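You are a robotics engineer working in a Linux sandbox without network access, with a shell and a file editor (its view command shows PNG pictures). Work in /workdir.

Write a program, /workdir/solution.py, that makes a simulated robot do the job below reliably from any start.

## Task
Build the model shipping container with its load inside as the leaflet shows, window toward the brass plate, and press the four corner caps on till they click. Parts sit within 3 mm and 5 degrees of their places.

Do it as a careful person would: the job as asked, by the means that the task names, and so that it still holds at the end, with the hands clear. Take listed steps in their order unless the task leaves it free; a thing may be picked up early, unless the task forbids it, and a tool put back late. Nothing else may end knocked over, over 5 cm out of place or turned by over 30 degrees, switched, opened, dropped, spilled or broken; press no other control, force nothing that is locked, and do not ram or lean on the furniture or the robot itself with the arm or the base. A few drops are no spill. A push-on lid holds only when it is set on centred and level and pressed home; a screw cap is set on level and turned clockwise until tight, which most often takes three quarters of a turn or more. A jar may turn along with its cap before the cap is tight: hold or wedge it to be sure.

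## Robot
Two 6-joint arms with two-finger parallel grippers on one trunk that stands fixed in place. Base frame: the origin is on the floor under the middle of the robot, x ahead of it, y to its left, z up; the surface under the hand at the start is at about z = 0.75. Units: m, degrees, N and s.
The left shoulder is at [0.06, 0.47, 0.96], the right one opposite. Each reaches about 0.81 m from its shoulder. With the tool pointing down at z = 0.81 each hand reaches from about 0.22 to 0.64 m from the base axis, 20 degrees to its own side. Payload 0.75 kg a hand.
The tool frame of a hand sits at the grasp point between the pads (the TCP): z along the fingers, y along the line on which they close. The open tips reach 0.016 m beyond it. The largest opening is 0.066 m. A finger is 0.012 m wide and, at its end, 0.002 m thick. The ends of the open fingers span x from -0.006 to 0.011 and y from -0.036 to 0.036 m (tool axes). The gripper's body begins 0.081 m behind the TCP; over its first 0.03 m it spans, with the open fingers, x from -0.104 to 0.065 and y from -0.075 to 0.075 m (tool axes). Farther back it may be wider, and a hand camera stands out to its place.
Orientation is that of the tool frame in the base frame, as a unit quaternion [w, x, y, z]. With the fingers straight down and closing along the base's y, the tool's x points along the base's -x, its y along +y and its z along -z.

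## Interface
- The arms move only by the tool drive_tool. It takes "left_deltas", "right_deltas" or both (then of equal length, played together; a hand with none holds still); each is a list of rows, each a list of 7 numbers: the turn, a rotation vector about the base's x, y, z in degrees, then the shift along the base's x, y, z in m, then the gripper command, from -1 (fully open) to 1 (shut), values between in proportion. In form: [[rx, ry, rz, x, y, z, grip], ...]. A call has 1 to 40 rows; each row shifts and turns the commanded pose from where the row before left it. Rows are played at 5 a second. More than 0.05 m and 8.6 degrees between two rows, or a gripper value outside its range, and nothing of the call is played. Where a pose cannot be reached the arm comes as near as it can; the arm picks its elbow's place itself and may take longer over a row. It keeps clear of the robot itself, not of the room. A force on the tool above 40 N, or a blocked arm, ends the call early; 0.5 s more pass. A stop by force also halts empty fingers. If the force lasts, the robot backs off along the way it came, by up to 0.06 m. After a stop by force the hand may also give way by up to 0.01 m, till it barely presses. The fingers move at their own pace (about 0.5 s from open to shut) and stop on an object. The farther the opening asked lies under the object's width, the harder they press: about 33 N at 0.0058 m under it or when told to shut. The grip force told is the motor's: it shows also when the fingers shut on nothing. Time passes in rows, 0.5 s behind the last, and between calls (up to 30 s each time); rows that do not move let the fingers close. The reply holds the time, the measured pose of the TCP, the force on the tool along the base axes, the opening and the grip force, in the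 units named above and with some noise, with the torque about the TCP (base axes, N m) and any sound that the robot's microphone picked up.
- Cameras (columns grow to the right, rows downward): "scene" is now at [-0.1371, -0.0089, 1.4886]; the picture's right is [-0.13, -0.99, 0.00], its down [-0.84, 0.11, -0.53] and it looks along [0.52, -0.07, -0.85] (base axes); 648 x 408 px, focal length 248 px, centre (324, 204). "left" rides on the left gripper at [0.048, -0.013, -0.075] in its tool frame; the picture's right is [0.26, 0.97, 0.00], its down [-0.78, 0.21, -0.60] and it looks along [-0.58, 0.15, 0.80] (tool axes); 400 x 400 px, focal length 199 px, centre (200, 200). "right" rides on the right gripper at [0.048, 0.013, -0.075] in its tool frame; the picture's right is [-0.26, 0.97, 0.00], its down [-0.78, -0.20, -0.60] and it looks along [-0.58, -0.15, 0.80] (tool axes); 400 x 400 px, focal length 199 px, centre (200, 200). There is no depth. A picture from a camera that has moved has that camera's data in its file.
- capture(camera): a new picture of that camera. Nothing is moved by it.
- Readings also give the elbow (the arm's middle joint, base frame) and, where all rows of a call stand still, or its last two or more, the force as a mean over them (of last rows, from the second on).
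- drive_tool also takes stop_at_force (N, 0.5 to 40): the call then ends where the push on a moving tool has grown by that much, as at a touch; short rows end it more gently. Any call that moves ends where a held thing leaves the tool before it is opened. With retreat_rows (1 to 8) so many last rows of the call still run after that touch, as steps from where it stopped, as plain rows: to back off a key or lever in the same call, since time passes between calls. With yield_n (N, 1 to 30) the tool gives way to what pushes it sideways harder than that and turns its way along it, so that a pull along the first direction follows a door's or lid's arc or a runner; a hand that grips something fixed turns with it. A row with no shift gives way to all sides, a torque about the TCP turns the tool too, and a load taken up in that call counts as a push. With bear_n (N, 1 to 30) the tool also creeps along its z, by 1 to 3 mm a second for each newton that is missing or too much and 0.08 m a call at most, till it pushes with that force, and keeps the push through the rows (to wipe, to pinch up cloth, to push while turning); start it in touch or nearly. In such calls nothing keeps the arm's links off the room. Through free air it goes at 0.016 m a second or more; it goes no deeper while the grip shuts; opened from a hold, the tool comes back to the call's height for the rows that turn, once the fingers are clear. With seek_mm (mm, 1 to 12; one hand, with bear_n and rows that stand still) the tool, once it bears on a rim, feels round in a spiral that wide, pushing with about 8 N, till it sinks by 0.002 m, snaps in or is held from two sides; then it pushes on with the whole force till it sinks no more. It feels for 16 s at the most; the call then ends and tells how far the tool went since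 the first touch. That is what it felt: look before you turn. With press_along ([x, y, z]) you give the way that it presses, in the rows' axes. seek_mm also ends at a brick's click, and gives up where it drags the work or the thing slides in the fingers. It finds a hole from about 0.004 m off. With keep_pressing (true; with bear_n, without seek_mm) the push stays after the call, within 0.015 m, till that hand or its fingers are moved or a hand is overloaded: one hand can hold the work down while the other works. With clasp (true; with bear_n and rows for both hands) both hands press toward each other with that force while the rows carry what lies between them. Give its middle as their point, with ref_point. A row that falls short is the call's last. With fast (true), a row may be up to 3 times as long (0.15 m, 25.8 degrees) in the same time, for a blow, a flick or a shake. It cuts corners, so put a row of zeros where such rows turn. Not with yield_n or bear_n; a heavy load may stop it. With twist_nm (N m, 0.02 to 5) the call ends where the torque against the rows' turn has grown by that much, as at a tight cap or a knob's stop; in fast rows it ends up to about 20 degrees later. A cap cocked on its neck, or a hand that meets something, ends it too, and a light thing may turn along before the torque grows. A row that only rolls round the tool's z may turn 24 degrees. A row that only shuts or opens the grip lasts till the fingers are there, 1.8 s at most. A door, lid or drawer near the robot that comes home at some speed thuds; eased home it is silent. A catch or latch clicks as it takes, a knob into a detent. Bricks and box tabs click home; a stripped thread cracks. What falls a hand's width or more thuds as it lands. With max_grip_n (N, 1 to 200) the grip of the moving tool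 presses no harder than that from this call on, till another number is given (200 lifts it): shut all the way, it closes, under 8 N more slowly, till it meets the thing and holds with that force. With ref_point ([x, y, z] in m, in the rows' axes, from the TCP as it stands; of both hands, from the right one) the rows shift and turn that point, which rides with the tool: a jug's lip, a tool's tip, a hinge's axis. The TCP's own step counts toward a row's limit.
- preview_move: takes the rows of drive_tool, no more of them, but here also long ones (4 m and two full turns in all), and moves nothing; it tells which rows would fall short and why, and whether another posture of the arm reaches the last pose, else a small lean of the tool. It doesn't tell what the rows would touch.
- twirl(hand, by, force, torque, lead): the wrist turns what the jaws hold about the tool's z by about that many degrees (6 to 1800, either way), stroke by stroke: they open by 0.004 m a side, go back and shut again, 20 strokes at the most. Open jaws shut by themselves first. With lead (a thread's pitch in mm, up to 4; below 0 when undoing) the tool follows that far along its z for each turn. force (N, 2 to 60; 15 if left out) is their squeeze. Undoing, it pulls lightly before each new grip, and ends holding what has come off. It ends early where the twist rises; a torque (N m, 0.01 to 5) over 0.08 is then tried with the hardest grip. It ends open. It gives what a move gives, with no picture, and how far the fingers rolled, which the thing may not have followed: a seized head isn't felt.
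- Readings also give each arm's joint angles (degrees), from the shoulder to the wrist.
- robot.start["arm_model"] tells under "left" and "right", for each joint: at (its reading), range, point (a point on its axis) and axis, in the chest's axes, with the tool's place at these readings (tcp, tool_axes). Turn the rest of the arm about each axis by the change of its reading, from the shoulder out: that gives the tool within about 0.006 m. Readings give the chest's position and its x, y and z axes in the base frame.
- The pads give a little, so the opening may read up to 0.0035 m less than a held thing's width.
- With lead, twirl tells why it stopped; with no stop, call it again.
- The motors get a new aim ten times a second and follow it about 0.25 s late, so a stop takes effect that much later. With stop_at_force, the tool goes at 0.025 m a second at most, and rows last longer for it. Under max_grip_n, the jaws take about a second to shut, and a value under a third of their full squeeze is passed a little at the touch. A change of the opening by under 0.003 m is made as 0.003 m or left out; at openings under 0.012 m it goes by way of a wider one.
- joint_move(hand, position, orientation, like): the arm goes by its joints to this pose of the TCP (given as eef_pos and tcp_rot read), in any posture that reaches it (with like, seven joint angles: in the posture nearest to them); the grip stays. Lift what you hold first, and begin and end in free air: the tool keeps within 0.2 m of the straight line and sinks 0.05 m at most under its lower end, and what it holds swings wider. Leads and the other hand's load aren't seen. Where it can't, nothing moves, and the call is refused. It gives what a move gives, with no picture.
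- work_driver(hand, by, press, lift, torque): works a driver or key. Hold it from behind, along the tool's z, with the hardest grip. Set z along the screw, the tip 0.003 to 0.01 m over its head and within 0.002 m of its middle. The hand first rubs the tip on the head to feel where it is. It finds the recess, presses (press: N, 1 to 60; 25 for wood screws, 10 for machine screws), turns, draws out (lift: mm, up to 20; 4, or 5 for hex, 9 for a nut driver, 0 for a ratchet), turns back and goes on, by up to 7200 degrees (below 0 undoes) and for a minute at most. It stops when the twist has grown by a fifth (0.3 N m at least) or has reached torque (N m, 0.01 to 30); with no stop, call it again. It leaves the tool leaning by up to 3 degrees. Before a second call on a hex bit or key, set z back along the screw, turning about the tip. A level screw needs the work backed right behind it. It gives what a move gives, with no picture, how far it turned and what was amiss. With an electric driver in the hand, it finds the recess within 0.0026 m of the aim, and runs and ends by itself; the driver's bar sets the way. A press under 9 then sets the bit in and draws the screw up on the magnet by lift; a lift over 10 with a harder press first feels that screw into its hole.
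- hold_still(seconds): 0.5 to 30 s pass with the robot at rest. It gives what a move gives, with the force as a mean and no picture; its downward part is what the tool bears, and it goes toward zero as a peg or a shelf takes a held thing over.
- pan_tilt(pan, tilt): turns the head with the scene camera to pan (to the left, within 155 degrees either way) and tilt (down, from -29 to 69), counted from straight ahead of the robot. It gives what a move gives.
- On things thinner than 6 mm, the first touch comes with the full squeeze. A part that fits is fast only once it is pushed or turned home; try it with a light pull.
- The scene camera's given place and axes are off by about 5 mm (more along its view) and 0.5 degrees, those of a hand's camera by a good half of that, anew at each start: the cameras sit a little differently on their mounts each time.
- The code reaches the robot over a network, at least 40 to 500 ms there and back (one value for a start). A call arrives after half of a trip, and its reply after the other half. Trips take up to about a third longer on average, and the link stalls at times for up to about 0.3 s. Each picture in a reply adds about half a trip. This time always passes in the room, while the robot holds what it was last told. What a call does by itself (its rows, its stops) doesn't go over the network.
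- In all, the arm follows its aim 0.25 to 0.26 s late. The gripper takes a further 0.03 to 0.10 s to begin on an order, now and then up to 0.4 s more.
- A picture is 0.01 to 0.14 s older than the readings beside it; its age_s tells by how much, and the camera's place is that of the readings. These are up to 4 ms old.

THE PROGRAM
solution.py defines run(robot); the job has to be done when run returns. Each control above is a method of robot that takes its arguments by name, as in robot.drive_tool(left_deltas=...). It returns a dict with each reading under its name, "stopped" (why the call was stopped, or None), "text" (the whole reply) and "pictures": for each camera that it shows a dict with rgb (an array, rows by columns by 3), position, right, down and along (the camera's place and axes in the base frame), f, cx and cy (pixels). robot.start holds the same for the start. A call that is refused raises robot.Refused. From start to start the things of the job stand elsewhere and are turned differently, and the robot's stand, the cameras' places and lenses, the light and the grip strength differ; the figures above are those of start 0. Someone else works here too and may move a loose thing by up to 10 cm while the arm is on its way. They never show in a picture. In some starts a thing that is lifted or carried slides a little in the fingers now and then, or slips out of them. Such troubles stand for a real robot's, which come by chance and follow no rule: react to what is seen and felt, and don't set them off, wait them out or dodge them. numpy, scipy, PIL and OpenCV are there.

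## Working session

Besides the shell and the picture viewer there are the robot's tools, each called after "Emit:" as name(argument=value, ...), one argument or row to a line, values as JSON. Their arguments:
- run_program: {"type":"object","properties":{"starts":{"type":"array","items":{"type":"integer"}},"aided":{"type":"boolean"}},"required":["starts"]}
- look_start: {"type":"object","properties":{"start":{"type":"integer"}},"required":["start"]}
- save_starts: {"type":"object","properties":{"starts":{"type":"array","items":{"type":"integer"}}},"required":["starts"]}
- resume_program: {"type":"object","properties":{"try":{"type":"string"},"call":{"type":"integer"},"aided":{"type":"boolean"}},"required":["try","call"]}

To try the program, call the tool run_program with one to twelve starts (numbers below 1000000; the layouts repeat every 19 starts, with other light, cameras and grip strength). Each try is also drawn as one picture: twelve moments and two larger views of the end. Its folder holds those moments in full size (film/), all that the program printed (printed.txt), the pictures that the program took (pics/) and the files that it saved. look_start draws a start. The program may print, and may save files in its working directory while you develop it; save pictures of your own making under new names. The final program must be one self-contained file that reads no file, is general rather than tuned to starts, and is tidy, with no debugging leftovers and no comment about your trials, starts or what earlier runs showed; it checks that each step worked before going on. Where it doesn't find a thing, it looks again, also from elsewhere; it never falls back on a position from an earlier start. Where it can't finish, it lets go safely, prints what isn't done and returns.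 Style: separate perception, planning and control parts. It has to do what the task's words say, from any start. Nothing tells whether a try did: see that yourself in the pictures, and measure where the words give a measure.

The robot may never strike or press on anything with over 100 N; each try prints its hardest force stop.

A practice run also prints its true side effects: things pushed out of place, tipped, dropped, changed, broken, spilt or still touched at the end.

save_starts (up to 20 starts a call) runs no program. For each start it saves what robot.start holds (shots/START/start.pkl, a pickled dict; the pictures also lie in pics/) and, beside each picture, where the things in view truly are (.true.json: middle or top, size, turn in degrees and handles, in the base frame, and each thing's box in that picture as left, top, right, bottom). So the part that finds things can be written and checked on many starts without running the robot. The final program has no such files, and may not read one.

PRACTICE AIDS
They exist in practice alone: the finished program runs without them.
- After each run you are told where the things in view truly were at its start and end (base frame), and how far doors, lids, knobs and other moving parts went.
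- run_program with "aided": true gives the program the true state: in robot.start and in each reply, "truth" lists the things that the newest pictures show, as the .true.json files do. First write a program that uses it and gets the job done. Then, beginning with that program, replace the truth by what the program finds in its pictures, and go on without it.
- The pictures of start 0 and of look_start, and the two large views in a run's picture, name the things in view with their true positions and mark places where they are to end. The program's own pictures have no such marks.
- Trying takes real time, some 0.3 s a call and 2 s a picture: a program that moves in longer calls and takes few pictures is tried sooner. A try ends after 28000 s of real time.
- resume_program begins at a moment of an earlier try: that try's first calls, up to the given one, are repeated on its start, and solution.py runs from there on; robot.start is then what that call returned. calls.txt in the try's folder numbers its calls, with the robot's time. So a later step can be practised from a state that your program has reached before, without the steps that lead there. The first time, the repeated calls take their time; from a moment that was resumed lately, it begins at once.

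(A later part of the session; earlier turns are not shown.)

```bash
cd /workdir && cat src/30_arm.py src/40_belief.py
```

```text
# ======================================================================================
# Geometry: the arms
# ======================================================================================

SIDES = {"left": 1, "right": -1}
UPPER_ARM, FOREARM, WRIST_TO_TOOL = np.array([0.06, 0, 0.3]), 0.3, 0.2
JOINT_RANGE = np.array([[-60, -60, 30, -150, 15, -170], [100, 67, 165, 150, 122, 170]]) * DEG
CAMERA_MOUNT = {"left": pose((0.0482, -0.0127, -0.0744), rot(np.array([-31.15, -23.95, 72.45]) * DEG)),
                "right": pose((0.0482, 0.0127, -0.0744), rot(np.array([-25.69, -33.38, 100.81]) * DEG))}
WIDEST = 66 * MM
# Sections through a finger along the tool's z: height, span in x and thickness, in millimetres.
FINGER = np.array([(16, -2, 8.5, 2), (-10, -8, 14, 8), (-44, -15, 23, 17), (-56, -17, 31, 20), (-72, -18, 28, 20)])


def about(axis, angles):
    """Rotation matrices about one of the three axes."""
    result = np.zeros(np.shape(angles) + (3, 3))
    b, c = (axis + 1) % 3, (axis + 2) % 3
    result[..., axis, axis] = 1
    result[..., b, b] = result[..., c, c] = np.cos(angles)
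    result[..., c, b] = np.sin(angles)
    result[..., b, c] = -np.sin(angles)
    return result


class Chain:
    """The links of one arm, from the shoulder to the tool."""

    def __init__(self, side):
        self.side = side
        self.shoulder = np.array([0.06, 0.47 * side, 0.96])

    def forward(self, joints):
        """The tool's pose, and a point on each joint's axis with that axis."""
        upper = about(2, -self.side * joints[0]) @ about(1, joints[1])
        fore = upper @ about(1, joints[2] - np.pi / 2)
        bend = fore @ about(0, -self.side * joints[3]) @ about(1, joints[4])
        hand = bend @ about(0, -self.side * joints[5]) @ about(1, np.pi / 2)
        elbow = self.shoulder + upper @ UPPER_ARM
        wrist = elbow + FOREARM * fore[:, 0]
        points = np.array([self.shoulder, self.shoulder, elbow, wrist, wrist, wrist])
        axes = np.array([-self.side * Z, upper[:, 1], upper[:, 1], -self.side * fore[:, 0], bend[:, 1],
                         -self.side * bend[:, 0]])
        return pose(wrist + WRIST_TO_TOOL * hand[:, 2], hand), points, axes

    def tool(self, joints):
        return self.forward(joints)[0]

    def solve(self, tools):
        """The joint angles for one or many tool poses, with the elbow up; a straight arm if too far."""
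        wrist = tools[..., :3, 3] - WRIST_TO_TOOL * tools[..., :3, 2] - self.shoulder
        reach, upper, offset = norm(wrist, -1), norm(UPPER_ARM), np.arctan2(UPPER_ARM[2], UPPER_ARM[0])
        azimuth = np.arctan2(wrist[..., 1], wrist[..., 0])
        lift = np.arccos(np.clip((upper ** 2 + reach ** 2 - FOREARM ** 2) / (2 * upper * reach), -1, 1))
        fold = np.arccos(np.clip((reach ** 2 - upper ** 2 - FOREARM ** 2) / (2 * upper * FOREARM), -1, 1))
        shoulder, elbow = offset - np.arcsin(wrist[..., 2] / reach) - lift, fold + np.pi / 2 - offset
        fore = about(2, azimuth) @ about(1, shoulder + elbow - np.pi / 2)
        rest = np.swapaxes(fore, -1, -2) @ tools[..., :3, :3] @ about(1, -np.pi / 2)
        return np.stack([-self.side * azimuth, shoulder, elbow,
                         -self.side * np.arctan2(rest[..., 1, 0], -rest[..., 2, 0]),
                         np.arccos(np.clip(rest[..., 0, 0], -1, 1)),
                         -self.side * np.arctan2(rest[..., 0, 1], rest[..., 0, 2])], -1)


def finger_corners(opening):
    """The corners of each of the two fingers, in the tool's frame."""
    corners = np.array([(x, y, z) for z, *span, thickness in FINGER for x in span for y in (0, thickness)]) * MM
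    return [(corners + Y * opening / 2) * (1, sign, 1) for sign in (1, -1)]


# ======================================================================================
# Perception: one Kalman filter over the arms' errors, the cameras' mounts and all things
# ======================================================================================

def spread(tilt, yaw, across, up):
    """Standard deviations for the six entries of a twist, from degrees and millimetres."""
    return np.array([tilt * DEG, tilt * DEG, yaw * DEG, across * MM, across * MM, up * MM])


class Frame:
    """A pose relative to a parent frame (None is the base), with its six entries in the filter."""

    def __init__(self, parent, local):
        self.parent, self.local, self.slot = parent, local, None

    @property
    def pose(self):
        return self.local if self.parent is None else self.parent.pose @ self.local

    def jacobian(self, size):
        """How the filter's entries move this frame, as a twist in the base frame."""
        result = np.zeros((6, size)) if self.parent is None else self.parent.jacobian(size)
        result[:, self.slot] += adjoint(self.pose)
        return result

    def state(self):
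        return self.local

    def correct(self, start, change):
        self.local = nudge(start, change)


class Thing(Frame):
    def __init__(self, kind, local):
        super().__init__(None, local)
        self.kind, self.shape, self.solid = kind, kind.shape, kind.solid

    @property
    def middle(self):
        return apply(self.pose, self.shape.middle)


class Fixture:
    """Something in the way that is not measured."""

    def __init__(self, shape, place):
        self.shape, self.solid, self.pose = shape, shape, place


class Linkage:
    """Where an arm's links put the tool, given the readings and the errors of its joints and base."""

    def __init__(self, chain):
        self.chain, self.joints, self.errors, self.slot = chain, np.zeros(6), np.zeros(9), None

    @property
    def pose(self):
        return self.pose_at(self.joints)

    def pose_at(self, joints):
        return shifted(self.chain.tool(joints + self.errors[:6]), self.errors[6:])

    def joints_for(self, tools):
        tools = np.array(tools)
        tools[..., :3, 3] -= self.errors[6:]
        return self.chain.solve(tools) - self.errors[:6]

    def jacobian(self, size):
        _, points, axes = self.chain.forward(self.joints + self.errors[:6])
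        result = np.zeros((6, size))
        result[:, self.slot] = np.c_[np.c_[axes, np.cross(points + self.errors[6:], axes)].T, np.eye(6)[:, 3:]]
        return result

    def state(self):
        return self.errors

    def correct(self, start, change):
        self.errors = start + change


class Hand(Frame):
    """The true tool frame: the linkage's, but for a small error that changes with the posture."""

    WOBBLE = spread(0.1, 0.1, 0.3, 0.3)

    def __init__(self, name):
        super().__init__(Linkage(Chain(SIDES[name])), np.eye(4))
        self.name, self.opening = name, WIDEST
        self.camera = Frame(self, CAMERA_MOUNT[name])

    def pose_at(self, joints):
        return self.parent.pose_at(joints) @ self.local

    def joints_for(self, tools):
        return self.parent.joints_for(tools @ inverse(self.local))


class Belief:
    """What is known of the robot and the things, and how well."""

    def __init__(self):
        self.cov, self.members, self.things, self.fixtures = np.zeros((0, 0)), [], [], []
        self.table_sides = np.array([[-1.0, 0, 0.25]])
        self.hands = {name: Hand(name) for name in SIDES}
        for hand in self.hands.values():
            self.enter(hand.parent, np.r_[np.array([1.5, 1.2, 1.2, 2.2, 2.2, 2.2]) * DEG, [1.2 * MM] * 3])
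            self.enter(hand, hand.WOBBLE)
            self.enter(hand.camera, spread(0.35, 0.35, 2.5, 3))

    def enter(self, member, sigmas):
        size = len(self.cov)
        member.slot = slice(size, size + len(sigmas))
        self.cov = np.pad(self.cov, (0, len(sigmas)))
        self.members.append(member)
        self.reset(member, sigmas)
        return member

    def add(self, kind, place, sigmas):
        self.things.append(self.enter(Thing(kind, place), sigmas))
        return self.things[-1]

    def remove(self, thing):
        self.things.remove(thing)
        self.members.remove(thing)
        self.cov = np.delete(np.delete(self.cov, thing.slot, 0), thing.slot, 1)
        for member in self.members:
            if member.slot.start > thing.slot.start:
                member.slot = slice(member.slot.start - 6, member.slot.stop - 6)

    def all(self, kind):
        return [thing for thing in self.things if thing.kind is kind]

    def table_room(self, points):
        """How far inside the table's edge each point lies."""
        return -(points[:, :2] @ self.table_sides[:, :2].T + self.table_sides[:, 2]).max(1)

    def reset(self, member, sigmas):
        self.cov[member.slot] = self.cov[:, member.slot] = 0
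        self.loosen(member, sigmas)

    def loosen(self, member, sigmas):
        self.cov[member.slot, member.slot] += np.diag(sigmas ** 2)

    def put(self, thing, parent, place, sigmas):
        """Takes the thing to be at that place in the base frame, riding on the parent."""
        thing.parent, thing.local = parent, place if parent is None else inverse(parent.pose) @ place
        self.reset(thing, sigmas)

    def read(self, hand, joints, opening):
        """Takes new readings of an arm; the farther it went, the less is known of its wobble."""
        kept = np.exp(-norm((joints - hand.parent.joints) * [5, 5, 4, 2, 2, 1.5]))
        hand.parent.joints, hand.opening = joints, opening
        hand.local = blend(np.eye(4), hand.local, kept)
        self.cov[hand.slot] *= kept
        self.cov[:, hand.slot] *= kept
        self.loosen(hand, hand.WOBBLE * np.sqrt(1 - kept ** 2))

    def relation(self, frame, other):
        """How the filter's entries move the frame against another, as a twist along its own axes."""
        size = len(self.cov)
        return adjoint(inverse(frame.pose)) @ (frame.jacobian(size) - (other.jacobian(size) if other else 0))

    def doubt(self, frame, other):
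        rows = self.relation(frame, other)
        return rows @ self.cov @ rows.T

    def update(self, camera, measure, rounds, hints=()):
        """An iterated update. measure(round) gives (thing, information, pull) against the camera.

        Hints are (thing, twist) pairs: where a search found things, for the first round to start from.
        """
        starts, change = [member.state() for member in self.members], np.zeros(len(self.cov))
        shrink = 0
        for step in range(-1 if hints else 0, rounds):
            firm = np.diag(spread(0.3, 0.3, 0.3, 0.3) ** -2)
            found = [(thing, firm, firm @ twist) for thing, twist in hints] if step < 0 else measure(step)
            if not found:
                break
            rows = np.vstack([self.relation(thing, camera) for thing, _, _ in found])
            information = block_diag(*[item[1] for item in found])
            pull = np.concatenate([item[2] for item in found]) + information @ rows @ change
            reach = self.cov @ rows.T
            gain = reach @ np.linalg.inv(np.eye(len(rows)) + information @ rows @ reach)
            change, shrink = gain @ pull, gain @ information @ reach.T
            for member, start in zip(self.members, starts):
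                member.correct(start, change[member.slot])
        self.cov = self.cov - shrink
        self.cov = (self.cov + self.cov.T) / 2

    def pin(self, thing, place, sigmas, against=None):
        """Takes it as measured that the thing is at that place, with these errors along the base's axes."""
        axes = block_diag(place[:3, :3], place[:3, :3])
        information = axes.T @ np.diag(sigmas ** -2.0) @ axes
        self.update(against, lambda step: [(thing, information, information @ twist_between(thing.pose, place))], 2)
```

```bash
cd /workdir && cat src/50_picture.py src/55_search.py src/60_sight.py
```

```text
# ======================================================================================
# Perception: pictures
# ======================================================================================

def convex_hides(corners, eye, points, margin):
    """Whether the hull of the corners, grown by the margin, lies between the eye and each point."""
    planes = ConvexHull(corners).equations
    height, slope = planes[:, :3] @ eye + planes[:, 3] - margin, (points - eye) @ planes[:, :3].T
    crossing = -height / np.where(np.abs(slope) < 1e-12, 1e-12, slope)
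    enter = np.where(slope < 0, crossing, 0).max(1)
    return np.where(slope >= 0, crossing, 1).min(1).clip(max=1) > np.maximum(enter, 0)


def shrunk(image, size):
    return cv2.erode(image, np.ones((size, size), np.uint8), borderValue=0)


class Picture:
    """One picture with the frame of its camera, its edges and its colours."""

    # For each colour: the middle and the spread of log(red/green), log(blue/green) and log(brightness),
    # all counted from those of the table top.
    COLOURS = {
        "table": ((0, 0.03, 0), (0.05, 0.08, 0.55)),
        "wood": ((0.19, -0.25, -0.2), (0.05, 0.1, 0.5)),
        "plinth": ((0.17, -0.05, -0.8), (0.15, 0.15, 0.45)),
        "green": ((-0.75, -0.4, -0.5), (0.3, 0.2, 0.8)),
        "red": ((1.15, 0, -0.2), (0.3, 0.18, 0.7)),
        "orange": ((0.7, -0.7, 0.05), (0.2, 0.35, 0.3)),
        "blue": ((-0.28, 0.55, -0.7), (0.25, 0.17, 0.8)),
        "sky": ((-0.16, 0.25, 0), (0.09, 0.07, 0.45)),
        "white": ((0.01, 0.11, 0.1), (0.04, 0.045, 0.35)),
        "ivory": ((0.09, 0.03, -0.1), (0.045, 0.06, 0.45)),
        "yellow": ((0.22, -1.2, -0.1), (0.12, 0.45, 0.8)),
    }

    def __init__(self, data, camera, hand=None):
        self.rgb, self.camera, self.hand = np.asarray(data["rgb"], np.uint8), camera, hand
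        self.focal, self.centre = data["f"], np.array([data["cx"], data["cy"]]) - 0.55
        self.size = np.array(self.rgb.shape[1::-1])
        self.fingers, self.cache, self.white, self.mount = [], {}, None, np.eye(4)
        self.pose, self.free = camera.pose, shrunk(np.ones(self.rgb.shape[:2], np.uint8), 7)
        if hand:
            self.joints, self.opening = hand.parent.joints, hand.opening
            self.mask_fingers()

    def mask_fingers(self):
        """Marks what the fingers hide, anew whenever the camera's mount is known better."""
        if self.hand and norm(self.mount[:3, 3] - self.camera.local[:3, 3]) > 0.5 * MM:
            self.mount, self.cache = self.camera.local, {}
            self.fingers = [apply(inverse(self.mount), corners) for corners in finger_corners(self.opening)]
            free = np.ones(self.rgb.shape[:2], np.uint8)
            for corners in self.fingers:
                cv2.fillConvexPoly(free, cv2.convexHull(np.int32(self.pixels(corners).clip(-9000, 9000))), 0)
            self.free = shrunk(free, 7)

    def pixels(self, seen):
        """The pixels of points given in the camera's frame."""
        return self.focal * seen[..., :2] / np.maximum(seen[..., 2:], 2 * MM) + self.centre

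    def project(self, points):
        return self.pixels(apply(inverse(self.pose), points))

    def covers(self, middles, radius):
        """Whether balls of that radius reach into the picture, near enough to be made out."""
        seen = apply(inverse(self.pose), middles)
        inside = (np.abs(seen[:, :2]) < seen[:, 2:] * self.size / 2 / self.focal + radius).all(1)
        return inside & (norm(seen, 1) < (0.45 + radius if self.hand else 2))

    def lookup(self, image, points):
        """An image's values at the pixels of these points of the base frame, and whether each is in view."""
        column, row = np.int32(self.project(points) + 0.5).clip(0, self.size - 1).T
        return image[row, column], self.free[row, column]

    def cached(self, key, make):
        if key not in self.cache:
            self.cache[key] = make()
        return self.cache[key]

    def smooth(self):
        return self.cached("smooth", lambda: cv2.GaussianBlur(np.float32(self.rgb) / 255, (0, 0), 0.6))

    def tints(self):
        logs = np.log(self.smooth() + 0.02)
        return np.dstack([logs[..., 0] - logs[..., 1], logs[..., 2] - logs[..., 1], logs.max(2)])

    def table_tint(self):
        """The tint of the table top: the commonest pale colour where the table should be."""
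        grid = np.mgrid[0.28:0.62:0.008, -0.45:0.45:0.008, TABLE:TABLE + 1].reshape(3, -1).T
        tints, seen = self.lookup(self.tints(), grid)
        tints = tints[(seen > 0) & (np.abs(tints[:, :2] + 0.08) < 0.25).all(1) & (tints[:, 2] > -1.3)]
        if len(tints) < 60:
            return None
        near = cKDTree(tints[:, :2]).query_ball_point(tints[::5, :2], 0.03)
        return np.median(tints[max(near, key=len)], 0)

    def colour(self, name):
        """How well each pixel fits the colour, from 0 to 1."""
        def make():
            middle, width = np.float32(self.COLOURS[name])
            away = (((self.cached("tints", self.tints) - np.float32(self.white) - middle) / width) ** 2).sum(2)
            return 1 / (1 + (away / 3) ** 3)
        return self.cached(name, make)

    def ridges(self, blur):
        """Thin edges as doubled directions, so that both senses of an edge add up, blurred by so many pixels."""
        def thin():
            image = np.sqrt(self.smooth())
            dx, dy = cv2.Sobel(image, -1, 1, 0) / 8, cv2.Sobel(image, -1, 0, 1) / 8
            field = np.dstack([(dy * dy - dx * dx).sum(2), -2 * (dx * dy).sum(2)])
            power = norm(field, 2) + 1e-9
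            crest = power / cv2.dilate(power, np.ones((3, 3), np.uint8))
            return field * (crest * self.free / (power + 0.02 ** 2))[..., None]
        return self.cached(blur, lambda: cv2.GaussianBlur(self.cached("thin", thin), (0, 0), blur) * (0.5 + blur))

    def profiles(self, pixels, normals, reach):
        """The contrast across edges, in half pixels out to the reach on either side."""
        steps = np.arange(-reach - 1, reach + 1.1, 0.5)
        across = pixels[:, None] + steps[:, None] * normals[:, None]
        colours = 0
        for along in (-1.5, 0, 1.5):
            spots = np.float32(across + along * normals[:, None, ::-1] * (1, -1))
            colours = colours + cv2.remap(self.smooth(), spots, None, cv2.INTER_CUBIC) / 3
        return steps[1:-1], norm(colours[:, 2:] - colours[:, :-2], 2), colours.mean((1, 2))


class Trace:
    """The visible edge points of a thing in a picture, and how far from them the picture's edges lie."""

    def __init__(self, picture, thing, others):
        self.picture, self.thing = picture, thing
        place, shape = thing.pose, thing.shape
        eye = apply(inverse(place), picture.pose[:3, 3])
        pixel = max(norm(eye - shape.middle) - shape.radius / 2, 0.05) / picture.focal
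        marks, pieces = shape.edges(eye, int(np.clip(round(4 * pixel / shape.STEP), 1, 8)))
        self.points, self.tangents, self.pieces = marks[:, 0], marks[:, 1], pieces
        self.locate()
        self.keep((self.seen[:, 2] > 0.02) & (self.length > 0.2)
                  & (np.abs(self.pixels - picture.size / 2) < picture.size / 2 - 6).all(1))
        self.keep(~shape.hides(eye, self.points))
        for corners in picture.fingers:
            margin = 0.3 * MM if thing.parent is picture.hand else 1.5 * MM
            self.keep(~convex_hides(corners, np.zeros(3), self.seen, margin))
        for other in others:
            if other is not thing and len(self.points):
                back = inverse(other.pose) @ place
                there, points = apply(back, eye), apply(back, self.points)
                if self.passes(there - other.shape.middle, points - there, other.shape.radius):
                    self.keep(~other.shape.hides(there, points, -0.5 * MM))
        self.crowded = np.zeros(len(self.points))
        self.fit, self.pixel = 0.0, pixel

    @staticmethod
    def passes(start, rays, radius):
        share = (-(rays @ start) / (rays ** 2).sum(1)).clip(0, 1)
        return (norm(start + share[:, None] * rays, 1) < radius + 2 * MM).any()

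    def keep(self, chosen):
        for name in ("points", "tangents", "pieces", "seen", "pixels", "normals", "length", "rows"):
            setattr(self, name, getattr(self, name)[chosen])

    def locate(self):
        """Projects the points, and works out how a twist of the thing moves them across their edges."""
        view = inverse(self.picture.pose) @ self.thing.pose
        self.seen = apply(view, self.points)
        depth = np.maximum(self.seen[:, 2:], 2 * MM)
        slopes, along = self.seen[:, :2] / depth, self.tangents @ view[:3, :3].T
        along = along[:, :2] - slopes * along[:, 2:]
        self.length = norm(along, 1) + 1e-9
        self.pixels = self.picture.pixels(self.seen)
        self.normals = along[:, ::-1] * (-1, 1) / self.length[:, None]
        pull = np.c_[self.normals, -(self.normals * slopes).sum(1)] @ view[:3, :3] * self.picture.focal / depth
        self.rows = np.c_[np.cross(self.points, pull), pull]

    def match(self, reach):
        """The offset to the best edge within reach of each point, and how clear that edge is."""
        steps, contrast, level = self.picture.profiles(self.pixels, self.normals, reach)
        clear = contrast / (0.02 + 0.06 * level[:, None])
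        peak = (contrast[:, 1:-1] >= contrast[:, :-2]) & (contrast[:, 1:-1] > contrast[:, 2:])
        merit = peak * np.minimum(clear[:, 1:-1], 2) * np.exp(-1.4 * (steps[1:-1] / reach) ** 2)
        best, each = merit.argmax(1) + 1, np.arange(len(merit))
        before, top, after = (contrast[each, best + shift] for shift in (-1, 0, 1))
        offsets = steps[best] + 0.25 * np.clip((after - before) / np.maximum(2 * top - before - after, 1e-9), -1, 1)
        return offsets, peak.any(1) * np.clip(1.5 * clear[each, best] - 0.5, 0, 1)

    def measure(self, reach):
        """The information on the thing's twist, and the pull on it. Points of one piece share an error."""
        self.locate()
        self.offsets, self.clarity = self.match(reach)
        self.fit = np.mean(self.clarity * (np.abs(self.offsets) < 0.8 + 0.3 * MM / self.pixel))
        weights = self.clarity / (1 + (self.offsets / (0.3 * reach)) ** 2) ** 2 / 0.4 ** 2
        members = self.pieces == np.unique(self.pieces)[:, None]
        shared = 0.2 ** 2 + (0.12 * MM / self.pixel) ** 2 + 0.8 ** 2 * (members @ self.crowded) / members.sum(1)
        totals = (members * weights) @ np.c_[self.rows, self.offsets]
        both = self.rows.T @ (weights[:, None] * np.c_[self.rows, self.offsets])
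        both -= totals[:, :6].T @ (totals / (members @ weights + 1 / shared)[:, None])
        return self.thing, both[:, :6], both[:, 6]


def mark_crowded(traces):
    """Marks points that have a parallel edge so near that the two blur together."""
    pixels, normals = (np.vstack([getattr(trace, name) for trace in traces]) for name in ("pixels", "normals"))
    first, second = cKDTree(pixels).query_pairs(4.0, output_type="ndarray").T
    gap = np.abs(((pixels[first] - pixels[second]) * normals[first]).sum(1))
    near = (np.abs((normals[first] * normals[second]).sum(1)) > 0.95) & (gap > 0.5) & (gap < 2.8)
    crowded = np.zeros(len(pixels))
    crowded[first[near]] = crowded[second[near]] = 1
    for trace, part in zip(traces, np.split(crowded, np.cumsum([len(trace.points) for trace in traces]))):
        trace.crowded = part


# ======================================================================================
# Perception: searching pictures for the pose of a thing
# ======================================================================================

RANDOM = np.random.default_rng(1)


def judge(picture, kind, poses, blur, count):
    """For each pose, sums of evidence and of weight: edges, colour inside, colour just outside."""
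    marks, outline_only = kind.sketches[count]
    points, tangents, first, second = np.float32(marks).transpose(1, 0, 2)
    views = np.float32(inverse(picture.pose) @ poses)
    turns, shifts = views[:, :3, :3].transpose(1, 0, 2).reshape(-1, 3), views[:, :3, 3].T[..., None]
    eyes = -np.einsum("nij,ni->nj", views[:, :3, :3], views[:, :3, 3])
    width, height = picture.size

    def land(local):
        x, y, z = (turns @ np.float32(local).T).reshape(3, len(poses), -1) + shifts
        near = 1 / np.maximum(z, 0.01)
        x, y = x * near, y * near
        column = (x * picture.focal + float(picture.centre[0] + 0.5)).clip(0, width - 1).astype(np.int32)
        row = (y * picture.focal + float(picture.centre[1] + 0.5)).clip(0, height - 1).astype(np.int32)
        index = row * int(width) + column
        return x, y, near, index, picture.free.take(index) * (z > 0.02)

    fronts = [eyes @ normals.T > (points * normals).sum(1) for normals in (first, second)]
    outline = fronts[0] ^ fronts[1]
    x, y, near, index, free = land(points)
    dx, dy, dz = (turns @ tangents.T).reshape(3, len(poses), -1)
    dx, dy = dx - x * dz, dy - y * dz
    length = np.sqrt(dx * dx + dy * dy) + 1e-6
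    weight = (outline | (fronts[0] & ~outline_only)) * free * near
    field = picture.ridges(blur).reshape(-1, 2).take(index, 0)
    sums = [(weight * (field[..., 0] * (dx * dx - dy * dy) + 2 * field[..., 1] * dx * dy) / length).sum(1) / count,
            (weight * length).sum(1) / count]
    colour = picture.colour(kind.colour)
    for local, chosen in ((kind.filling, 1), (points[::2] + 3 * MM * (first + second)[::2], outline[:, ::2])):
        _, _, near, index, free = land(local)
        weight = chosen * free * near / len(local)
        sums += [(weight * colour.take(index)).sum(1), weight.sum(1)]
    return np.array(sums)


def merit(pictures, kind, poses, blur, count=60):
    """How well each pose of a thing explains the pictures."""
    sums, middles = np.zeros((6, len(poses))), poses[:, :3] @ np.r_[kind.shape.middle, 1]
    for picture in pictures:
        shown = np.flatnonzero(picture.covers(middles, kind.shape.radius))
        for first in range(0, len(shown), 1500):
            chosen = shown[first:first + 1500]
            sums[:, chosen] += judge(picture, kind, poses[chosen], blur, count)
    edges, inside, outside = sums[::2] / (sums[1::2] + [[0.4], [0.6], [0.2]])
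    return edges + 0.5 * inside - (0 if kind is PALLET else 0.35) * outside


def nudged(start, twists):
    steps = np.tile(np.eye(4), (len(twists), 1, 1))
    steps[:, :3, :3], steps[:, :3, 3] = Rotation.from_rotvec(twists[:, :3]).as_matrix(), twists[:, 3:]
    return start @ steps


def anneal(pictures, kind, start, root, blur, count):
    """The best pose near the start and its merit; root @ root.T is the covariance of the twist to it.

    The steps are measured in pixels and shrink together with the blur of the edges.
    """
    points = kind.sketches[60][0][:, 0]
    probes = nudged(start, np.vstack([np.zeros(6), 0.01 * root.T]))
    moves = []
    for picture in pictures:
        pixels = np.array([picture.project(apply(probe, points)) for probe in probes])
        shown = picture.lookup(picture.free, apply(start, points))[1] > 0
        moves.append((pixels[1:, shown] - pixels[0, shown]).reshape(6, -1) / 0.01)
    moves = np.hstack(moves)
    squares, directions = np.linalg.eigh(moves @ moves.T / max(moves.shape[1], 1))
    best, steps = np.zeros((1, 6)), np.eye(6)
    levels = [level for level in (6, 4, 2.5) if level <= blur] + [1.6, 1.6, 1, 1, 1]
    for number, level in enumerate(levels):
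        noise = RANDOM.standard_normal((count * (1 if number else 3), 6)) @ steps.T
        tries = np.vstack([best, best[np.arange(len(noise)) % len(best)] + noise])
        merits = merit(pictures, kind, nudged(start, tries @ root.T), level, 60 if level > 3 else 200)
        order = np.argsort(0.003 * (tries ** 2).sum(1) - merits)
        best, left = tries[order[:max(3, count // (10 + 3 * number))]], len(levels) - number
        steps = directions / np.sqrt(4 + squares.clip(0) / (level * min(0.5, 0.1 * left)) ** 2)
    return nudge(start, root @ best[0]), merits[order[0]]


def root_of(cov):
    values, vectors = np.linalg.eigh(cov)
    return vectors * np.sqrt(values.clip(0))


def about_middle(kind, sigmas):
    """A root of the covariance for turns about a thing's middle rather than its origin."""
    return adjoint(pose(kind.shape.middle)) @ np.diag(sigmas)


class Sight:
    """Brings pictures into the belief."""

    GOOD = 0.45

    def __init__(self, belief):
        self.belief, self.whites = belief, {}

    def picture(self, data, hand=None):
        if hand:
            camera = hand.camera
        else:
            camera = self.belief.enter(Frame(None, camera_pose(data)), spread(0.6, 0.6, 5, 8))
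        picture = Picture(data, camera, hand)
        tints = self.whites.setdefault(hand, [])
        if len(tints) < 5 and picture.table_tint() is not None:
            tints.append(picture.table_tint())
        picture.white = np.median(tints, 0) if tints else np.array([-0.05, -0.15, -0.5])
        return picture

    def place(self, picture):
        """Brings the pose of an earlier picture up to date with what is known of the arm."""
        hand = picture.hand
        picture.mask_fingers()
        picture.pose = hand.parent.pose_at(picture.joints) @ hand.camera.local if hand else picture.camera.pose

    def refine(self, thing, pictures):
        """Fits one thing to these pictures. Gives the share of its visible edges that they show."""
        traces = [self.observe(picture, [thing]).get(thing) for picture in pictures]
        fits, sizes = np.array([(0, 3)] + [(trace.fit, len(trace.points)) for trace in traces if trace]).T
        return fits @ sizes / sizes.sum()

    def traces(self, picture, things):
        picture.pose = picture.camera.pose
        near = [thing for thing in things if picture.covers(thing.middle[None], thing.shape.radius)[0]]
        traces = [Trace(picture, thing, self.belief.things + self.belief.fixtures) for thing in near]
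        traces = [trace for trace in traces if len(trace.points) >= 6]
        if traces:
            mark_crowded(traces)
        return traces

    def blur_of(self, trace):
        """By how many pixels the trace may be off."""
        doubt = self.belief.doubt(trace.thing, trace.picture.camera)
        return np.sqrt(np.percentile(((trace.rows @ doubt) * trace.rows).sum(1), 85))

    def absorb(self, picture, things, hints=()):
        """Updates the belief by those of the things that fit the picture. Gives the traces of all."""
        belief, traces = self.belief, []
        saved = belief.cov.copy(), [member.state() for member in belief.members]

        def measure(step):
            picture.pose = picture.camera.pose
            if step == 0:
                traces[:] = self.traces(picture, things)
            return [trace.measure((3.0, 2.5, 2.0, 1.5, 1.5)[step]) for trace in traces]

        belief.update(picture.camera, measure, 5, hints)
        picture.pose = picture.camera.pose
        poor = [trace for trace in traces if trace.fit < self.GOOD]
        if poor or not traces:
            belief.cov = saved[0]
            for member, state in zip(belief.members, saved[1]):
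                member.correct(state, np.zeros(member.slot.stop - member.slot.start))
            rest = [trace.thing for trace in traces if trace not in poor]
            return poor + (self.absorb(picture, rest, [hint for hint in hints if hint[0] in rest]) if rest else [])
        return traces

    def seek(self, trace):
        """Searches as far around a thing as it is in doubt, then absorbs it."""
        thing, picture, blur = trace.thing, trace.picture, self.blur_of(trace)
        root = root_of(self.belief.doubt(thing, picture.camera))
        place, _ = anneal([picture], thing.kind, thing.pose, 1.2 * root, blur / 1.5, 150 if blur < 6 else 500)
        return self.absorb(picture, [thing], [(thing, twist_between(thing.pose, place))])

    def observe(self, picture, things=None):
        """Absorbs a picture. Gives the trace of each thing that should show in it."""
        hand, done = picture.hand, {}
        picture.mask_fingers()
        if hand:
            now = hand.parent.joints, hand.opening
            self.belief.read(hand, picture.joints, picture.opening)
        left = list(self.belief.things if things is None else things)
        while left:
            traces = self.traces(picture, left)
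            sure = [trace.thing for trace in traces if self.blur_of(trace) < 1.5]
            if not traces:
                break
            largest = max(traces, key=lambda trace: len(trace.points) * trace.thing.shape.radius)
            taken = sure if largest.thing in sure else [largest.thing]
            done.update({trace.thing: trace for trace in
                         (self.absorb(picture, sure) if largest.thing in sure else self.seek(largest))})
            left = [trace.thing for trace in traces if trace.thing not in taken]
        picture.pose = picture.camera.pose
        if hand:
            self.belief.read(hand, *now)
        return done


def camera_pose(data):
    axes = np.array([data["right"], data["down"], data["along"]], float).T
    return pose(data["position"], Rotation.from_matrix(axes).as_matrix())
```

```bash
cd /workdir && cat src/65_find.py src/70_space.py
```

```text
# ======================================================================================
# Perception: finding the things
# ======================================================================================

def flat_poses(spots, yaws):
    """Level poses at each of the spots with each of the yaws."""
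    poses = np.tile(np.eye(4), (len(spots), len(yaws), 1, 1))
    poses[:, :, :3, :3], poses[:, :, :3, 3] = about(2, np.asarray(yaws, float)), np.asarray(spots)[:, None]
    return poses.reshape(-1, 4, 4)


def ground(belief, points):
    """The height of the table or board under each point."""
    heights = np.full(len(points), TABLE)
    for board in belief.all(BOARD):
        heights[(np.abs(apply(inverse(board.pose), points)[:, :2]) < BOARD.shape.high[:2]).all(1)] = BOARD_TOP
    return heights


def overlap(kind, place, other):
    """Which share of a thing at that place would lie inside the other thing."""
    return np.mean(other.solid.distance(apply(inverse(other.pose) @ place, kind.bulk)) < (other.kind in PARTS) * 1.5 * MM)


class Finder:
    """Searches whole pictures for things that are not yet known."""

    AREA = np.mgrid[0.18:0.72:0.005, -0.66:0.62:0.005, TABLE:TABLE + 1].reshape(3, -1).T

    def __init__(self, sight):
        self.sight, self.belief = sight, sight.belief

    def votes(self, pictures, colour, points, radius):
        """How much the pictures show that colour at each point, where no known thing explains it."""
        total, weights = np.zeros(len(points)), np.full(len(points), 0.3)
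        for picture in pictures:
            shown = np.flatnonzero(picture.covers(points, 0))
            values, seen = picture.lookup(picture.colour(colour), points[shown])
            claimed = np.zeros_like(picture.free)
            for thing in self.belief.things:
                if thing.kind in PARTS and picture.covers(thing.middle[None], radius)[0]:
                    outline = cv2.convexHull(np.int32(picture.project(apply(thing.pose, thing.shape.corners))))
                    cv2.fillConvexPoly(claimed, outline.clip(-9000, 9000), 1)
            weight = seen * (1 - picture.lookup(claimed, points[shown])[0])
            weight = weight / norm(points[shown] - picture.pose[:3, 3], 1)
            total[shown] += weight * values
            weights[shown] += weight
        return total / weights

    def outline_table(self, pictures):
        """Takes the table to be the hull of the largest pale patch at its height."""
        rows = len(np.unique(self.AREA[:, 0]))
        pale = np.uint8(self.votes(pictures, "table", self.AREA, 0) > 0.55).reshape(rows, -1)
        labels = cv2.connectedComponents(cv2.morphologyEx(pale, cv2.MORPH_OPEN, np.ones((3, 3))))[1].ravel()
        if labels.any():
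            patch = self.AREA[labels == np.bincount(labels)[1:].argmax() + 1]
            boards = [apply(board.pose, BOARD.shape.corners) for board in self.belief.all(BOARD)]
            self.belief.table_sides = ConvexHull(np.vstack([patch] + boards)[:, :2]).equations

    def guesses(self, pictures, kind, area, count):
        """The likeliest resting poses within the area, well apart from each other."""
        spots, poses, radius = np.c_[area[:, :2], ground(self.belief, area)], [], kind.shape.radius
        if kind in WALLS:
            spots[:, 2] = RACK_FLOOR
        if kind is BOARD:
            spots[:, 2] = TABLE
        for stance in kind.stances:
            cue = apply(stance, Z * kind.cue[1])
            votes = self.votes(pictures, kind.cue[0], spots + cue, radius)
            period = np.pi if stance[2, 2] ** 2 < 0.5 else 2 * np.pi / kind.folds if kind.folds else 1e-3
            yaws = np.linspace(0, period, int(period * min(radius, 0.12) / (7 * MM)) + 1, endpoint=False)
            poses.append(flat_poses(spots[votes > min(0.45, 0.7 * votes.max())], yaws) @ stance)
        poses = np.vstack(poses)
        merits, middles, found = merit(pictures, kind, poses, 2.5), poses[:, :3] @ np.r_[kind.shape.middle, 1], []
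        while len(found) < count and len(poses) and merits.max() > 0.2:
            best = merits.argmax()
            clash = any(overlap(kind, poses[best], other) > 0.3 for other in self.belief.things)
            found += [] if clash else [poses[best]]
            merits[norm(middles - middles[best], 1) < (8 * MM if clash else min(0.6 * radius, 20 * MM))] = 0
        return found

    def leanings(self, kind, place):
        """The pose, and one that leans on a board's edge if it lies across one."""
        middle = apply(place, kind.shape.middle)
        for board in self.belief.all(BOARD):
            local = apply(inverse(board.pose), middle)[:2]
            beyond = np.abs(local) - BOARD.shape.high[:2]
            if -8 * MM < beyond.max() < kind.shape.radius < 50 * MM:
                outward = board.pose[:3, beyond.argmax()] * np.sign(local[beyond.argmax()])
                lifted = np.r_[middle[:2], TABLE + 8 * MM + kind.height / 2]
                return [place, pose(lifted, rot(np.cross(Z, outward) * 21 * DEG)) @ shifted(place, -middle)]
        return [place]

    def best_pictures(self, pictures, kind, place, count):
        points = apply(place, kind.sketches[60][0][:, 0])
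        worth = [picture.covers(points, 0) @ picture.lookup(picture.free, points)[1].astype(float)
                 / norm(place[:3, 3] - picture.pose[:3, 3]) for picture in pictures]
        return [pictures[index] for index in np.argsort(worth)[::-1][:count] if worth[index] > 0]

    def find(self, pictures, kind, wanted, area=AREA):
        """Adds up to so many things of that kind to the belief, and gives them."""
        for picture in pictures:
            self.sight.place(picture)
        level = kind in (BOARD, PLINTH)
        root = about_middle(kind, spread(0, 2, 6, 0) if level else spread(*(1, 2, 4, 1) if kind in WALLS else (10, 5, 4, 3)))
        tries, found = [], []
        for guess in self.guesses(pictures, kind, area, wanted + 3):
            chosen = self.best_pictures(pictures, kind, guess, 8 if kind.shape.radius > 0.1 else 4)
            tries += [anneal(chosen, kind, start, root, 4, 50)[0] for start in self.leanings(kind, guess) if chosen]
        merits = merit(pictures, kind, np.array(tries).reshape(-1, 4, 4), 1.6, 200)
        for index in np.argsort(-merits):
            place = tries[index]
            if len(found) < wanted and all(overlap(kind, place, other) < 0.3 for other in self.belief.things):
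                thing = self.belief.add(kind, place, spread(0.03, 1, 3, 0.3) if level else spread(2, 2, 1.5, 1.5))
                fit = self.sight.refine(thing, self.best_pictures(pictures, kind, place, 6))
                note("found", kind.name, merits[index], fit, thing.middle)
                if fit > self.sight.GOOD and merits[index] > 0.45:
                    self.settle(thing, pictures)
                    found.append(thing)
                else:
                    self.belief.remove(thing)
        return found

    def settle(self, thing, pictures):
        """Uses that a thing which is nearly level on the table or a board must rest flat on it."""
        kind = thing.kind
        if kind in (BOARD, PLINTH):
            return
        if kind is CAP and self.hole_on_top(thing, pictures):
            self.belief.put(thing, None, thing.pose @ pose(Z * kind.height, rot(Y * np.pi)), spread(2, 2, 1, 1))
        place = thing.pose
        if not kind.folds and abs(place[2, 2]) < 0.7:
            place = place @ turn(Z * np.arctan2(-place[2, 1], -place[2, 0]))
            self.belief.put(thing, None, place, spread(2, 2, 1, 1))
        upward = place[:3, np.abs(place[2, :3]).argmax()]
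        matrix = turn_onto(upward * np.sign(upward[2]), Z) @ place[:3, :3]
        floor = RACK_FLOOR if kind in WALLS else ground(self.belief, thing.middle[None])[0]
        flat = shifted(kind.resting(matrix.round(9)), np.r_[thing.middle[:2], floor])
        if norm(twist_between(place, flat)[:3]) < (6 if kind is not CAP else 12) * DEG and abs(flat[2, 3] - place[2, 3]) < 4 * MM:
            self.belief.pin(thing, flat, spread(1.5 if kind in WALLS else 0.1, 1000, 1000, 0.3))

    @staticmethod
    def hole_on_top(cap, pictures):
        """Whether the dark spot of a cap's hole shows on the end that is taken for its top."""
        evidence = 0
        ring = np.array([rot(Z * angle)[:, 0] for angle in np.arange(6) * np.pi / 3])
        for picture in pictures:
            eye = apply(inverse(cap.pose), picture.pose[:3, 3])
            sign, end = (1, CAP.height * Z) if eye[2] > 0 else (-1, 0 * Z)
            points = apply(cap.pose, end + np.vstack([0 * Z, ring * MM, ring * 5.5 * MM]))
            reds, seen = picture.lookup(picture.smooth()[..., 0], points)
            if seen.all() and picture.hand:
                evidence += sign * (0.75 - reds[:7].min() / np.median(reds[7:])) * (eye[2] / (eye @ eye)) ** 4
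        return evidence > 0

    def face_brass_plate(self, plinth, pictures):
        """Turns the plinth's frame so that the brass plate is on its -y side. False if it is not sure."""
        evidence = 0
        for picture, side in itertools.product(pictures, (-1, 1)):
            face = np.array([(x, 66 * side, 6.6) for x in (-30, -15, 0, 15, 30, -115, -100, -85, 85, 100, 115)]) * MM
            sight = apply(inverse(plinth.pose), picture.pose[:3, 3]) - face[2]
            tints, seen = picture.lookup(picture.tints(), apply(plinth.pose, face))
            pixels = 12 * MM * picture.focal * side * sight[1] / (sight @ sight)
            if pixels > 1.5 and seen[:5].sum() > 2 and seen[5:].sum() > 2:
                yellow = tints[:, 0] - tints[:, 1]
                contrast = np.median(yellow[:5][seen[:5] > 0]) - np.median(yellow[5:][seen[5:] > 0])
                evidence -= side * np.clip(contrast - 0.3, -0.3, 0.6) * min(pixels, 5)
        note("brass", evidence)
        if evidence < 0:
            plinth.local = plinth.local @ turn(Z * np.pi)
            signs = np.ones(len(self.belief.cov))
            signs[plinth.slot] = (-1, -1, 1, -1, -1, 1)
            self.belief.cov *= np.outer(signs, signs)
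        return abs(evidence) > 1.5


# ======================================================================================
# Planning: free space and paths
# ======================================================================================

DOWN = np.diag([-1.0, 1.0, -1.0])
STAND = Fixture(Shape([block(250, 700, 830, 925, -70, 0)]), np.eye(4))


def hand_balls(hand, opening):
    """Balls (middle and radius) that fill the fingers and, with some room to spare, the gripper."""
    side, balls = hand.parent.chain.side, []
    for z in (15, 11, 6, 0, -7, -15, -25, -36, -48, -62):
        low, high, thickness = (np.interp(-z, -FINGER[:, 0], FINGER[:, column]) for column in (1, 2, 3))
        radius = thickness / 2
        balls += [(x, sign * (opening / 2 / MM + radius), z, radius)
                  for x in np.linspace(low + 0.8 * radius, high - 0.8 * radius, 3) for sign in (-1, 1)]
    balls += [(2, y, -97, 25) for y in np.linspace(-58, 58, 7)]
    balls += [(0, 0, z, 45) for z in (-135, -175, -215)]
    balls += [(55, -15 * side, -84, 19), (45, 0, -105, 24), (-45, 0, -115, 24)]
    balls += [ball for sign in (-1, 1) for ball in ((-80, 8 * sign, -108, 27), (-96, 15 * sign, -93, 13))]
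    return np.array(balls) * MM


def load_balls(thing):
    """Balls that fill a held thing's box, in the tool's frame."""
    low, high = thing.shape.low, thing.shape.high
    radius = np.clip((high - low).min() / 2, 6 * MM, 10 * MM)
    axes = [np.linspace(a + min(radius, (b - a) / 2) * 0.7, b - min(radius, (b - a) / 2) * 0.7,
                        int((b - a) / (1.8 * radius)) + 2) for a, b in zip(low, high)]
    points = apply(thing.local, np.array(list(itertools.product(*axes))))
    return np.c_[points, np.full(len(points), radius)]


def strain(joints):
    """A cost that grows as joints near their limits or the arm is stretched; infinite beyond."""
    room = np.minimum(joints - JOINT_RANGE[0], JOINT_RANGE[1] - joints) / DEG
    cost = (np.maximum(1 - room / 14, 0) ** 2).sum(-1) + 1.5 * np.maximum(1 - room[..., 2] / 26, 0) ** 2
    return np.where((room > 0).all(-1), cost, np.inf)


class Space:
    """Where a hand can go."""

    FAR = 30 * MM

    def __init__(self, belief):
        self.belief = belief

    def gaps(self, tools, balls, skip=()):
        """For each tool pose, how near the balls come to anything, up to FAR."""
        points = np.einsum("nij,bj->nbi", tools[:, :3, :3], balls[:, :3]) + tools[:, None, :3, 3]
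        gaps = np.minimum(points[..., 2] - balls[:, 3] - TABLE, self.FAR)
        extent = (norm(balls[:, :3], 1) + balls[:, 3]).max() + self.FAR
        for body in self.belief.things + self.belief.fixtures + [STAND]:
            if body in skip or isinstance(getattr(body, "parent", None), Hand):
                continue
            back, solid = inverse(body.pose), body.solid
            near = np.flatnonzero(norm(apply(back, tools[:, :3, 3]) - solid.middle, 1) < solid.radius + extent)
            local = apply(back, points[near])
            rows, columns = np.nonzero(np.maximum(solid.low - local, local - solid.high).max(2) - balls[:, 3] < gaps[near])
            gaps[near[rows], columns] = np.minimum(gaps[near[rows], columns],
                                                   solid.distance(local[rows, columns]) - balls[columns, 3])
        return gaps.min(1)

    def balls(self, hand):
        loads = [load_balls(thing) for thing in self.belief.things if thing.parent is hand]
        return np.vstack([hand_balls(hand, hand.opening)] + loads)

    @staticmethod
    def raised(hand, joints, rise):
        """The joints with the tool so much higher, drawn in toward the shoulder as far as that needs."""
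        tool = shifted(hand.pose_at(joints), Z * rise)
        inward = unit((hand.parent.chain.shoulder - tool[:3, 3]) * (1, 1, 0))
        options = hand.joints_for(np.array([shifted(tool, inward * step) for step in np.arange(0, 0.15, 0.005)]))
        return options[np.argmax(options[:, 2] >= min(joints[2], 36 * DEG))]

    def route(self, hand, goal):
        """Joint angles between which the arm can go straight from where it is to the goal."""
        start, balls = hand.parent.joints, self.balls(hand)
        heights = np.array([hand.pose_at(joints)[2, 3] for joints in (start, goal)])
        best = -np.inf, None
        for level in (heights.min(), *(heights.max() + np.array([0, 0.025, 0.05, 0.08, 0.12, 0.16]))):
            lifts = [self.raised(hand, joints, level - height) if level > height + 5 * MM else joints
                     for joints, height in zip((start, goal), heights)]
            stops = np.array([start, *lifts, goal])
            path = np.vstack([np.linspace(a, b, int(np.abs(b - a) @ (50, 50, 40, 20, 20, 10)) + 2)
                              for a, b in zip(stops, stops[1:])])
            tools = np.array([hand.pose_at(joints) for joints in path])
            gaps = self.gaps(tools, balls)
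            gone = np.r_[0, np.cumsum(norm(np.diff(tools[:, :3, 3], axis=0), 1))]
            needed = np.minimum(np.minimum(gaps[0] + 0.15 * gone, gaps[-1] + 0.15 * (gone[-1] - gone)), 20 * MM)
            spare = (gaps - needed).min() if np.isfinite(strain(stops[1:])).all() else -np.inf
            best = max(best, (spare, stops[1:]), key=lambda item: item[0])
            if spare > -2 * MM:
                break
        if best[0] < -12 * MM:
            raise Trouble("the way is not free")
        return best[1]


class Viewer:
    """Chooses where to hold a hand's camera."""

    def __init__(self, space):
        self.space = space
        tilts = [np.eye(3)] + [rot(rot(Z * angle)[:, 0] * tilt * DEG)
                               for tilt in (20, 38) for angle in np.arange(8) * np.pi / 4]
        self.turns = np.array([pose(matrix=tilt @ rot(Z * angle) @ DOWN)
                               for tilt in tilts for angle in np.arange(12) * np.pi / 6])

    def choose(self, hand, sample, target, points, distances, eyes=(), room=25 * MM, haste=1.0, skip=()):
        """The joints that best show the points with the target ahead of the fingers.

        The sample is a picture of that camera. A view is worth less the more it is like one of the eyes'.
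        """
        tools = np.vstack([pose(target) @ self.turns @ pose((-18 * MM, 0, -distance)) for distance in distances])
        joints = hand.joints_for(tools)
        costs = 0.15 * strain(joints) + 0.1 * haste * np.abs(joints - hand.parent.joints) @ (1, 1, 1, 0.7, 0.7, 0.5)
        tools, joints, costs = (values[np.isfinite(costs)] for values in (tools, joints, costs))
        cameras = tools @ hand.camera.local
        rays = points - cameras[:, None, :3, 3]
        pixels = np.int32(sample.pixels(np.einsum("nji,npj->npi", cameras[:, :3, :3], rays))).clip(0, sample.size - 1)
        worth = shrunk(sample.free, 15)[pixels[..., 1], pixels[..., 0]] * np.minimum(1, (0.1 + min(distances)) / norm(rays, 2))
        for eye, shown in eyes:
            before = (points - eye) / norm(points - eye, 1)[:, None]
            alike = np.exp(((rays * before).sum(2) / norm(rays, 2) - 1) / 0.12)
            worth = worth * (1 - shown * (0.35 + 0.5 * alike))
        worth = worth / max(worth.mean(1).max(initial=0), 1e-6)
        order = np.argsort(costs - worth.mean(1))[:120]
        order = order[self.space.gaps(tools[order], self.space.balls(hand)) > room][:25]
        if not len(order):
            raise Trouble("there is no place to look from")
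        for index, body in itertools.product(order, self.space.belief.things):
            if body not in skip and body.parent is not hand and body.kind is not BOARD and norm(body.middle - target) < 0.25:
                back = inverse(body.pose)
                worth[index] *= ~body.shape.hides(apply(back, cameras[index, :3, 3]), apply(back, points), -MM)
        return joints[order[np.argmin(costs[order] - worth[order].mean(1))]]
```

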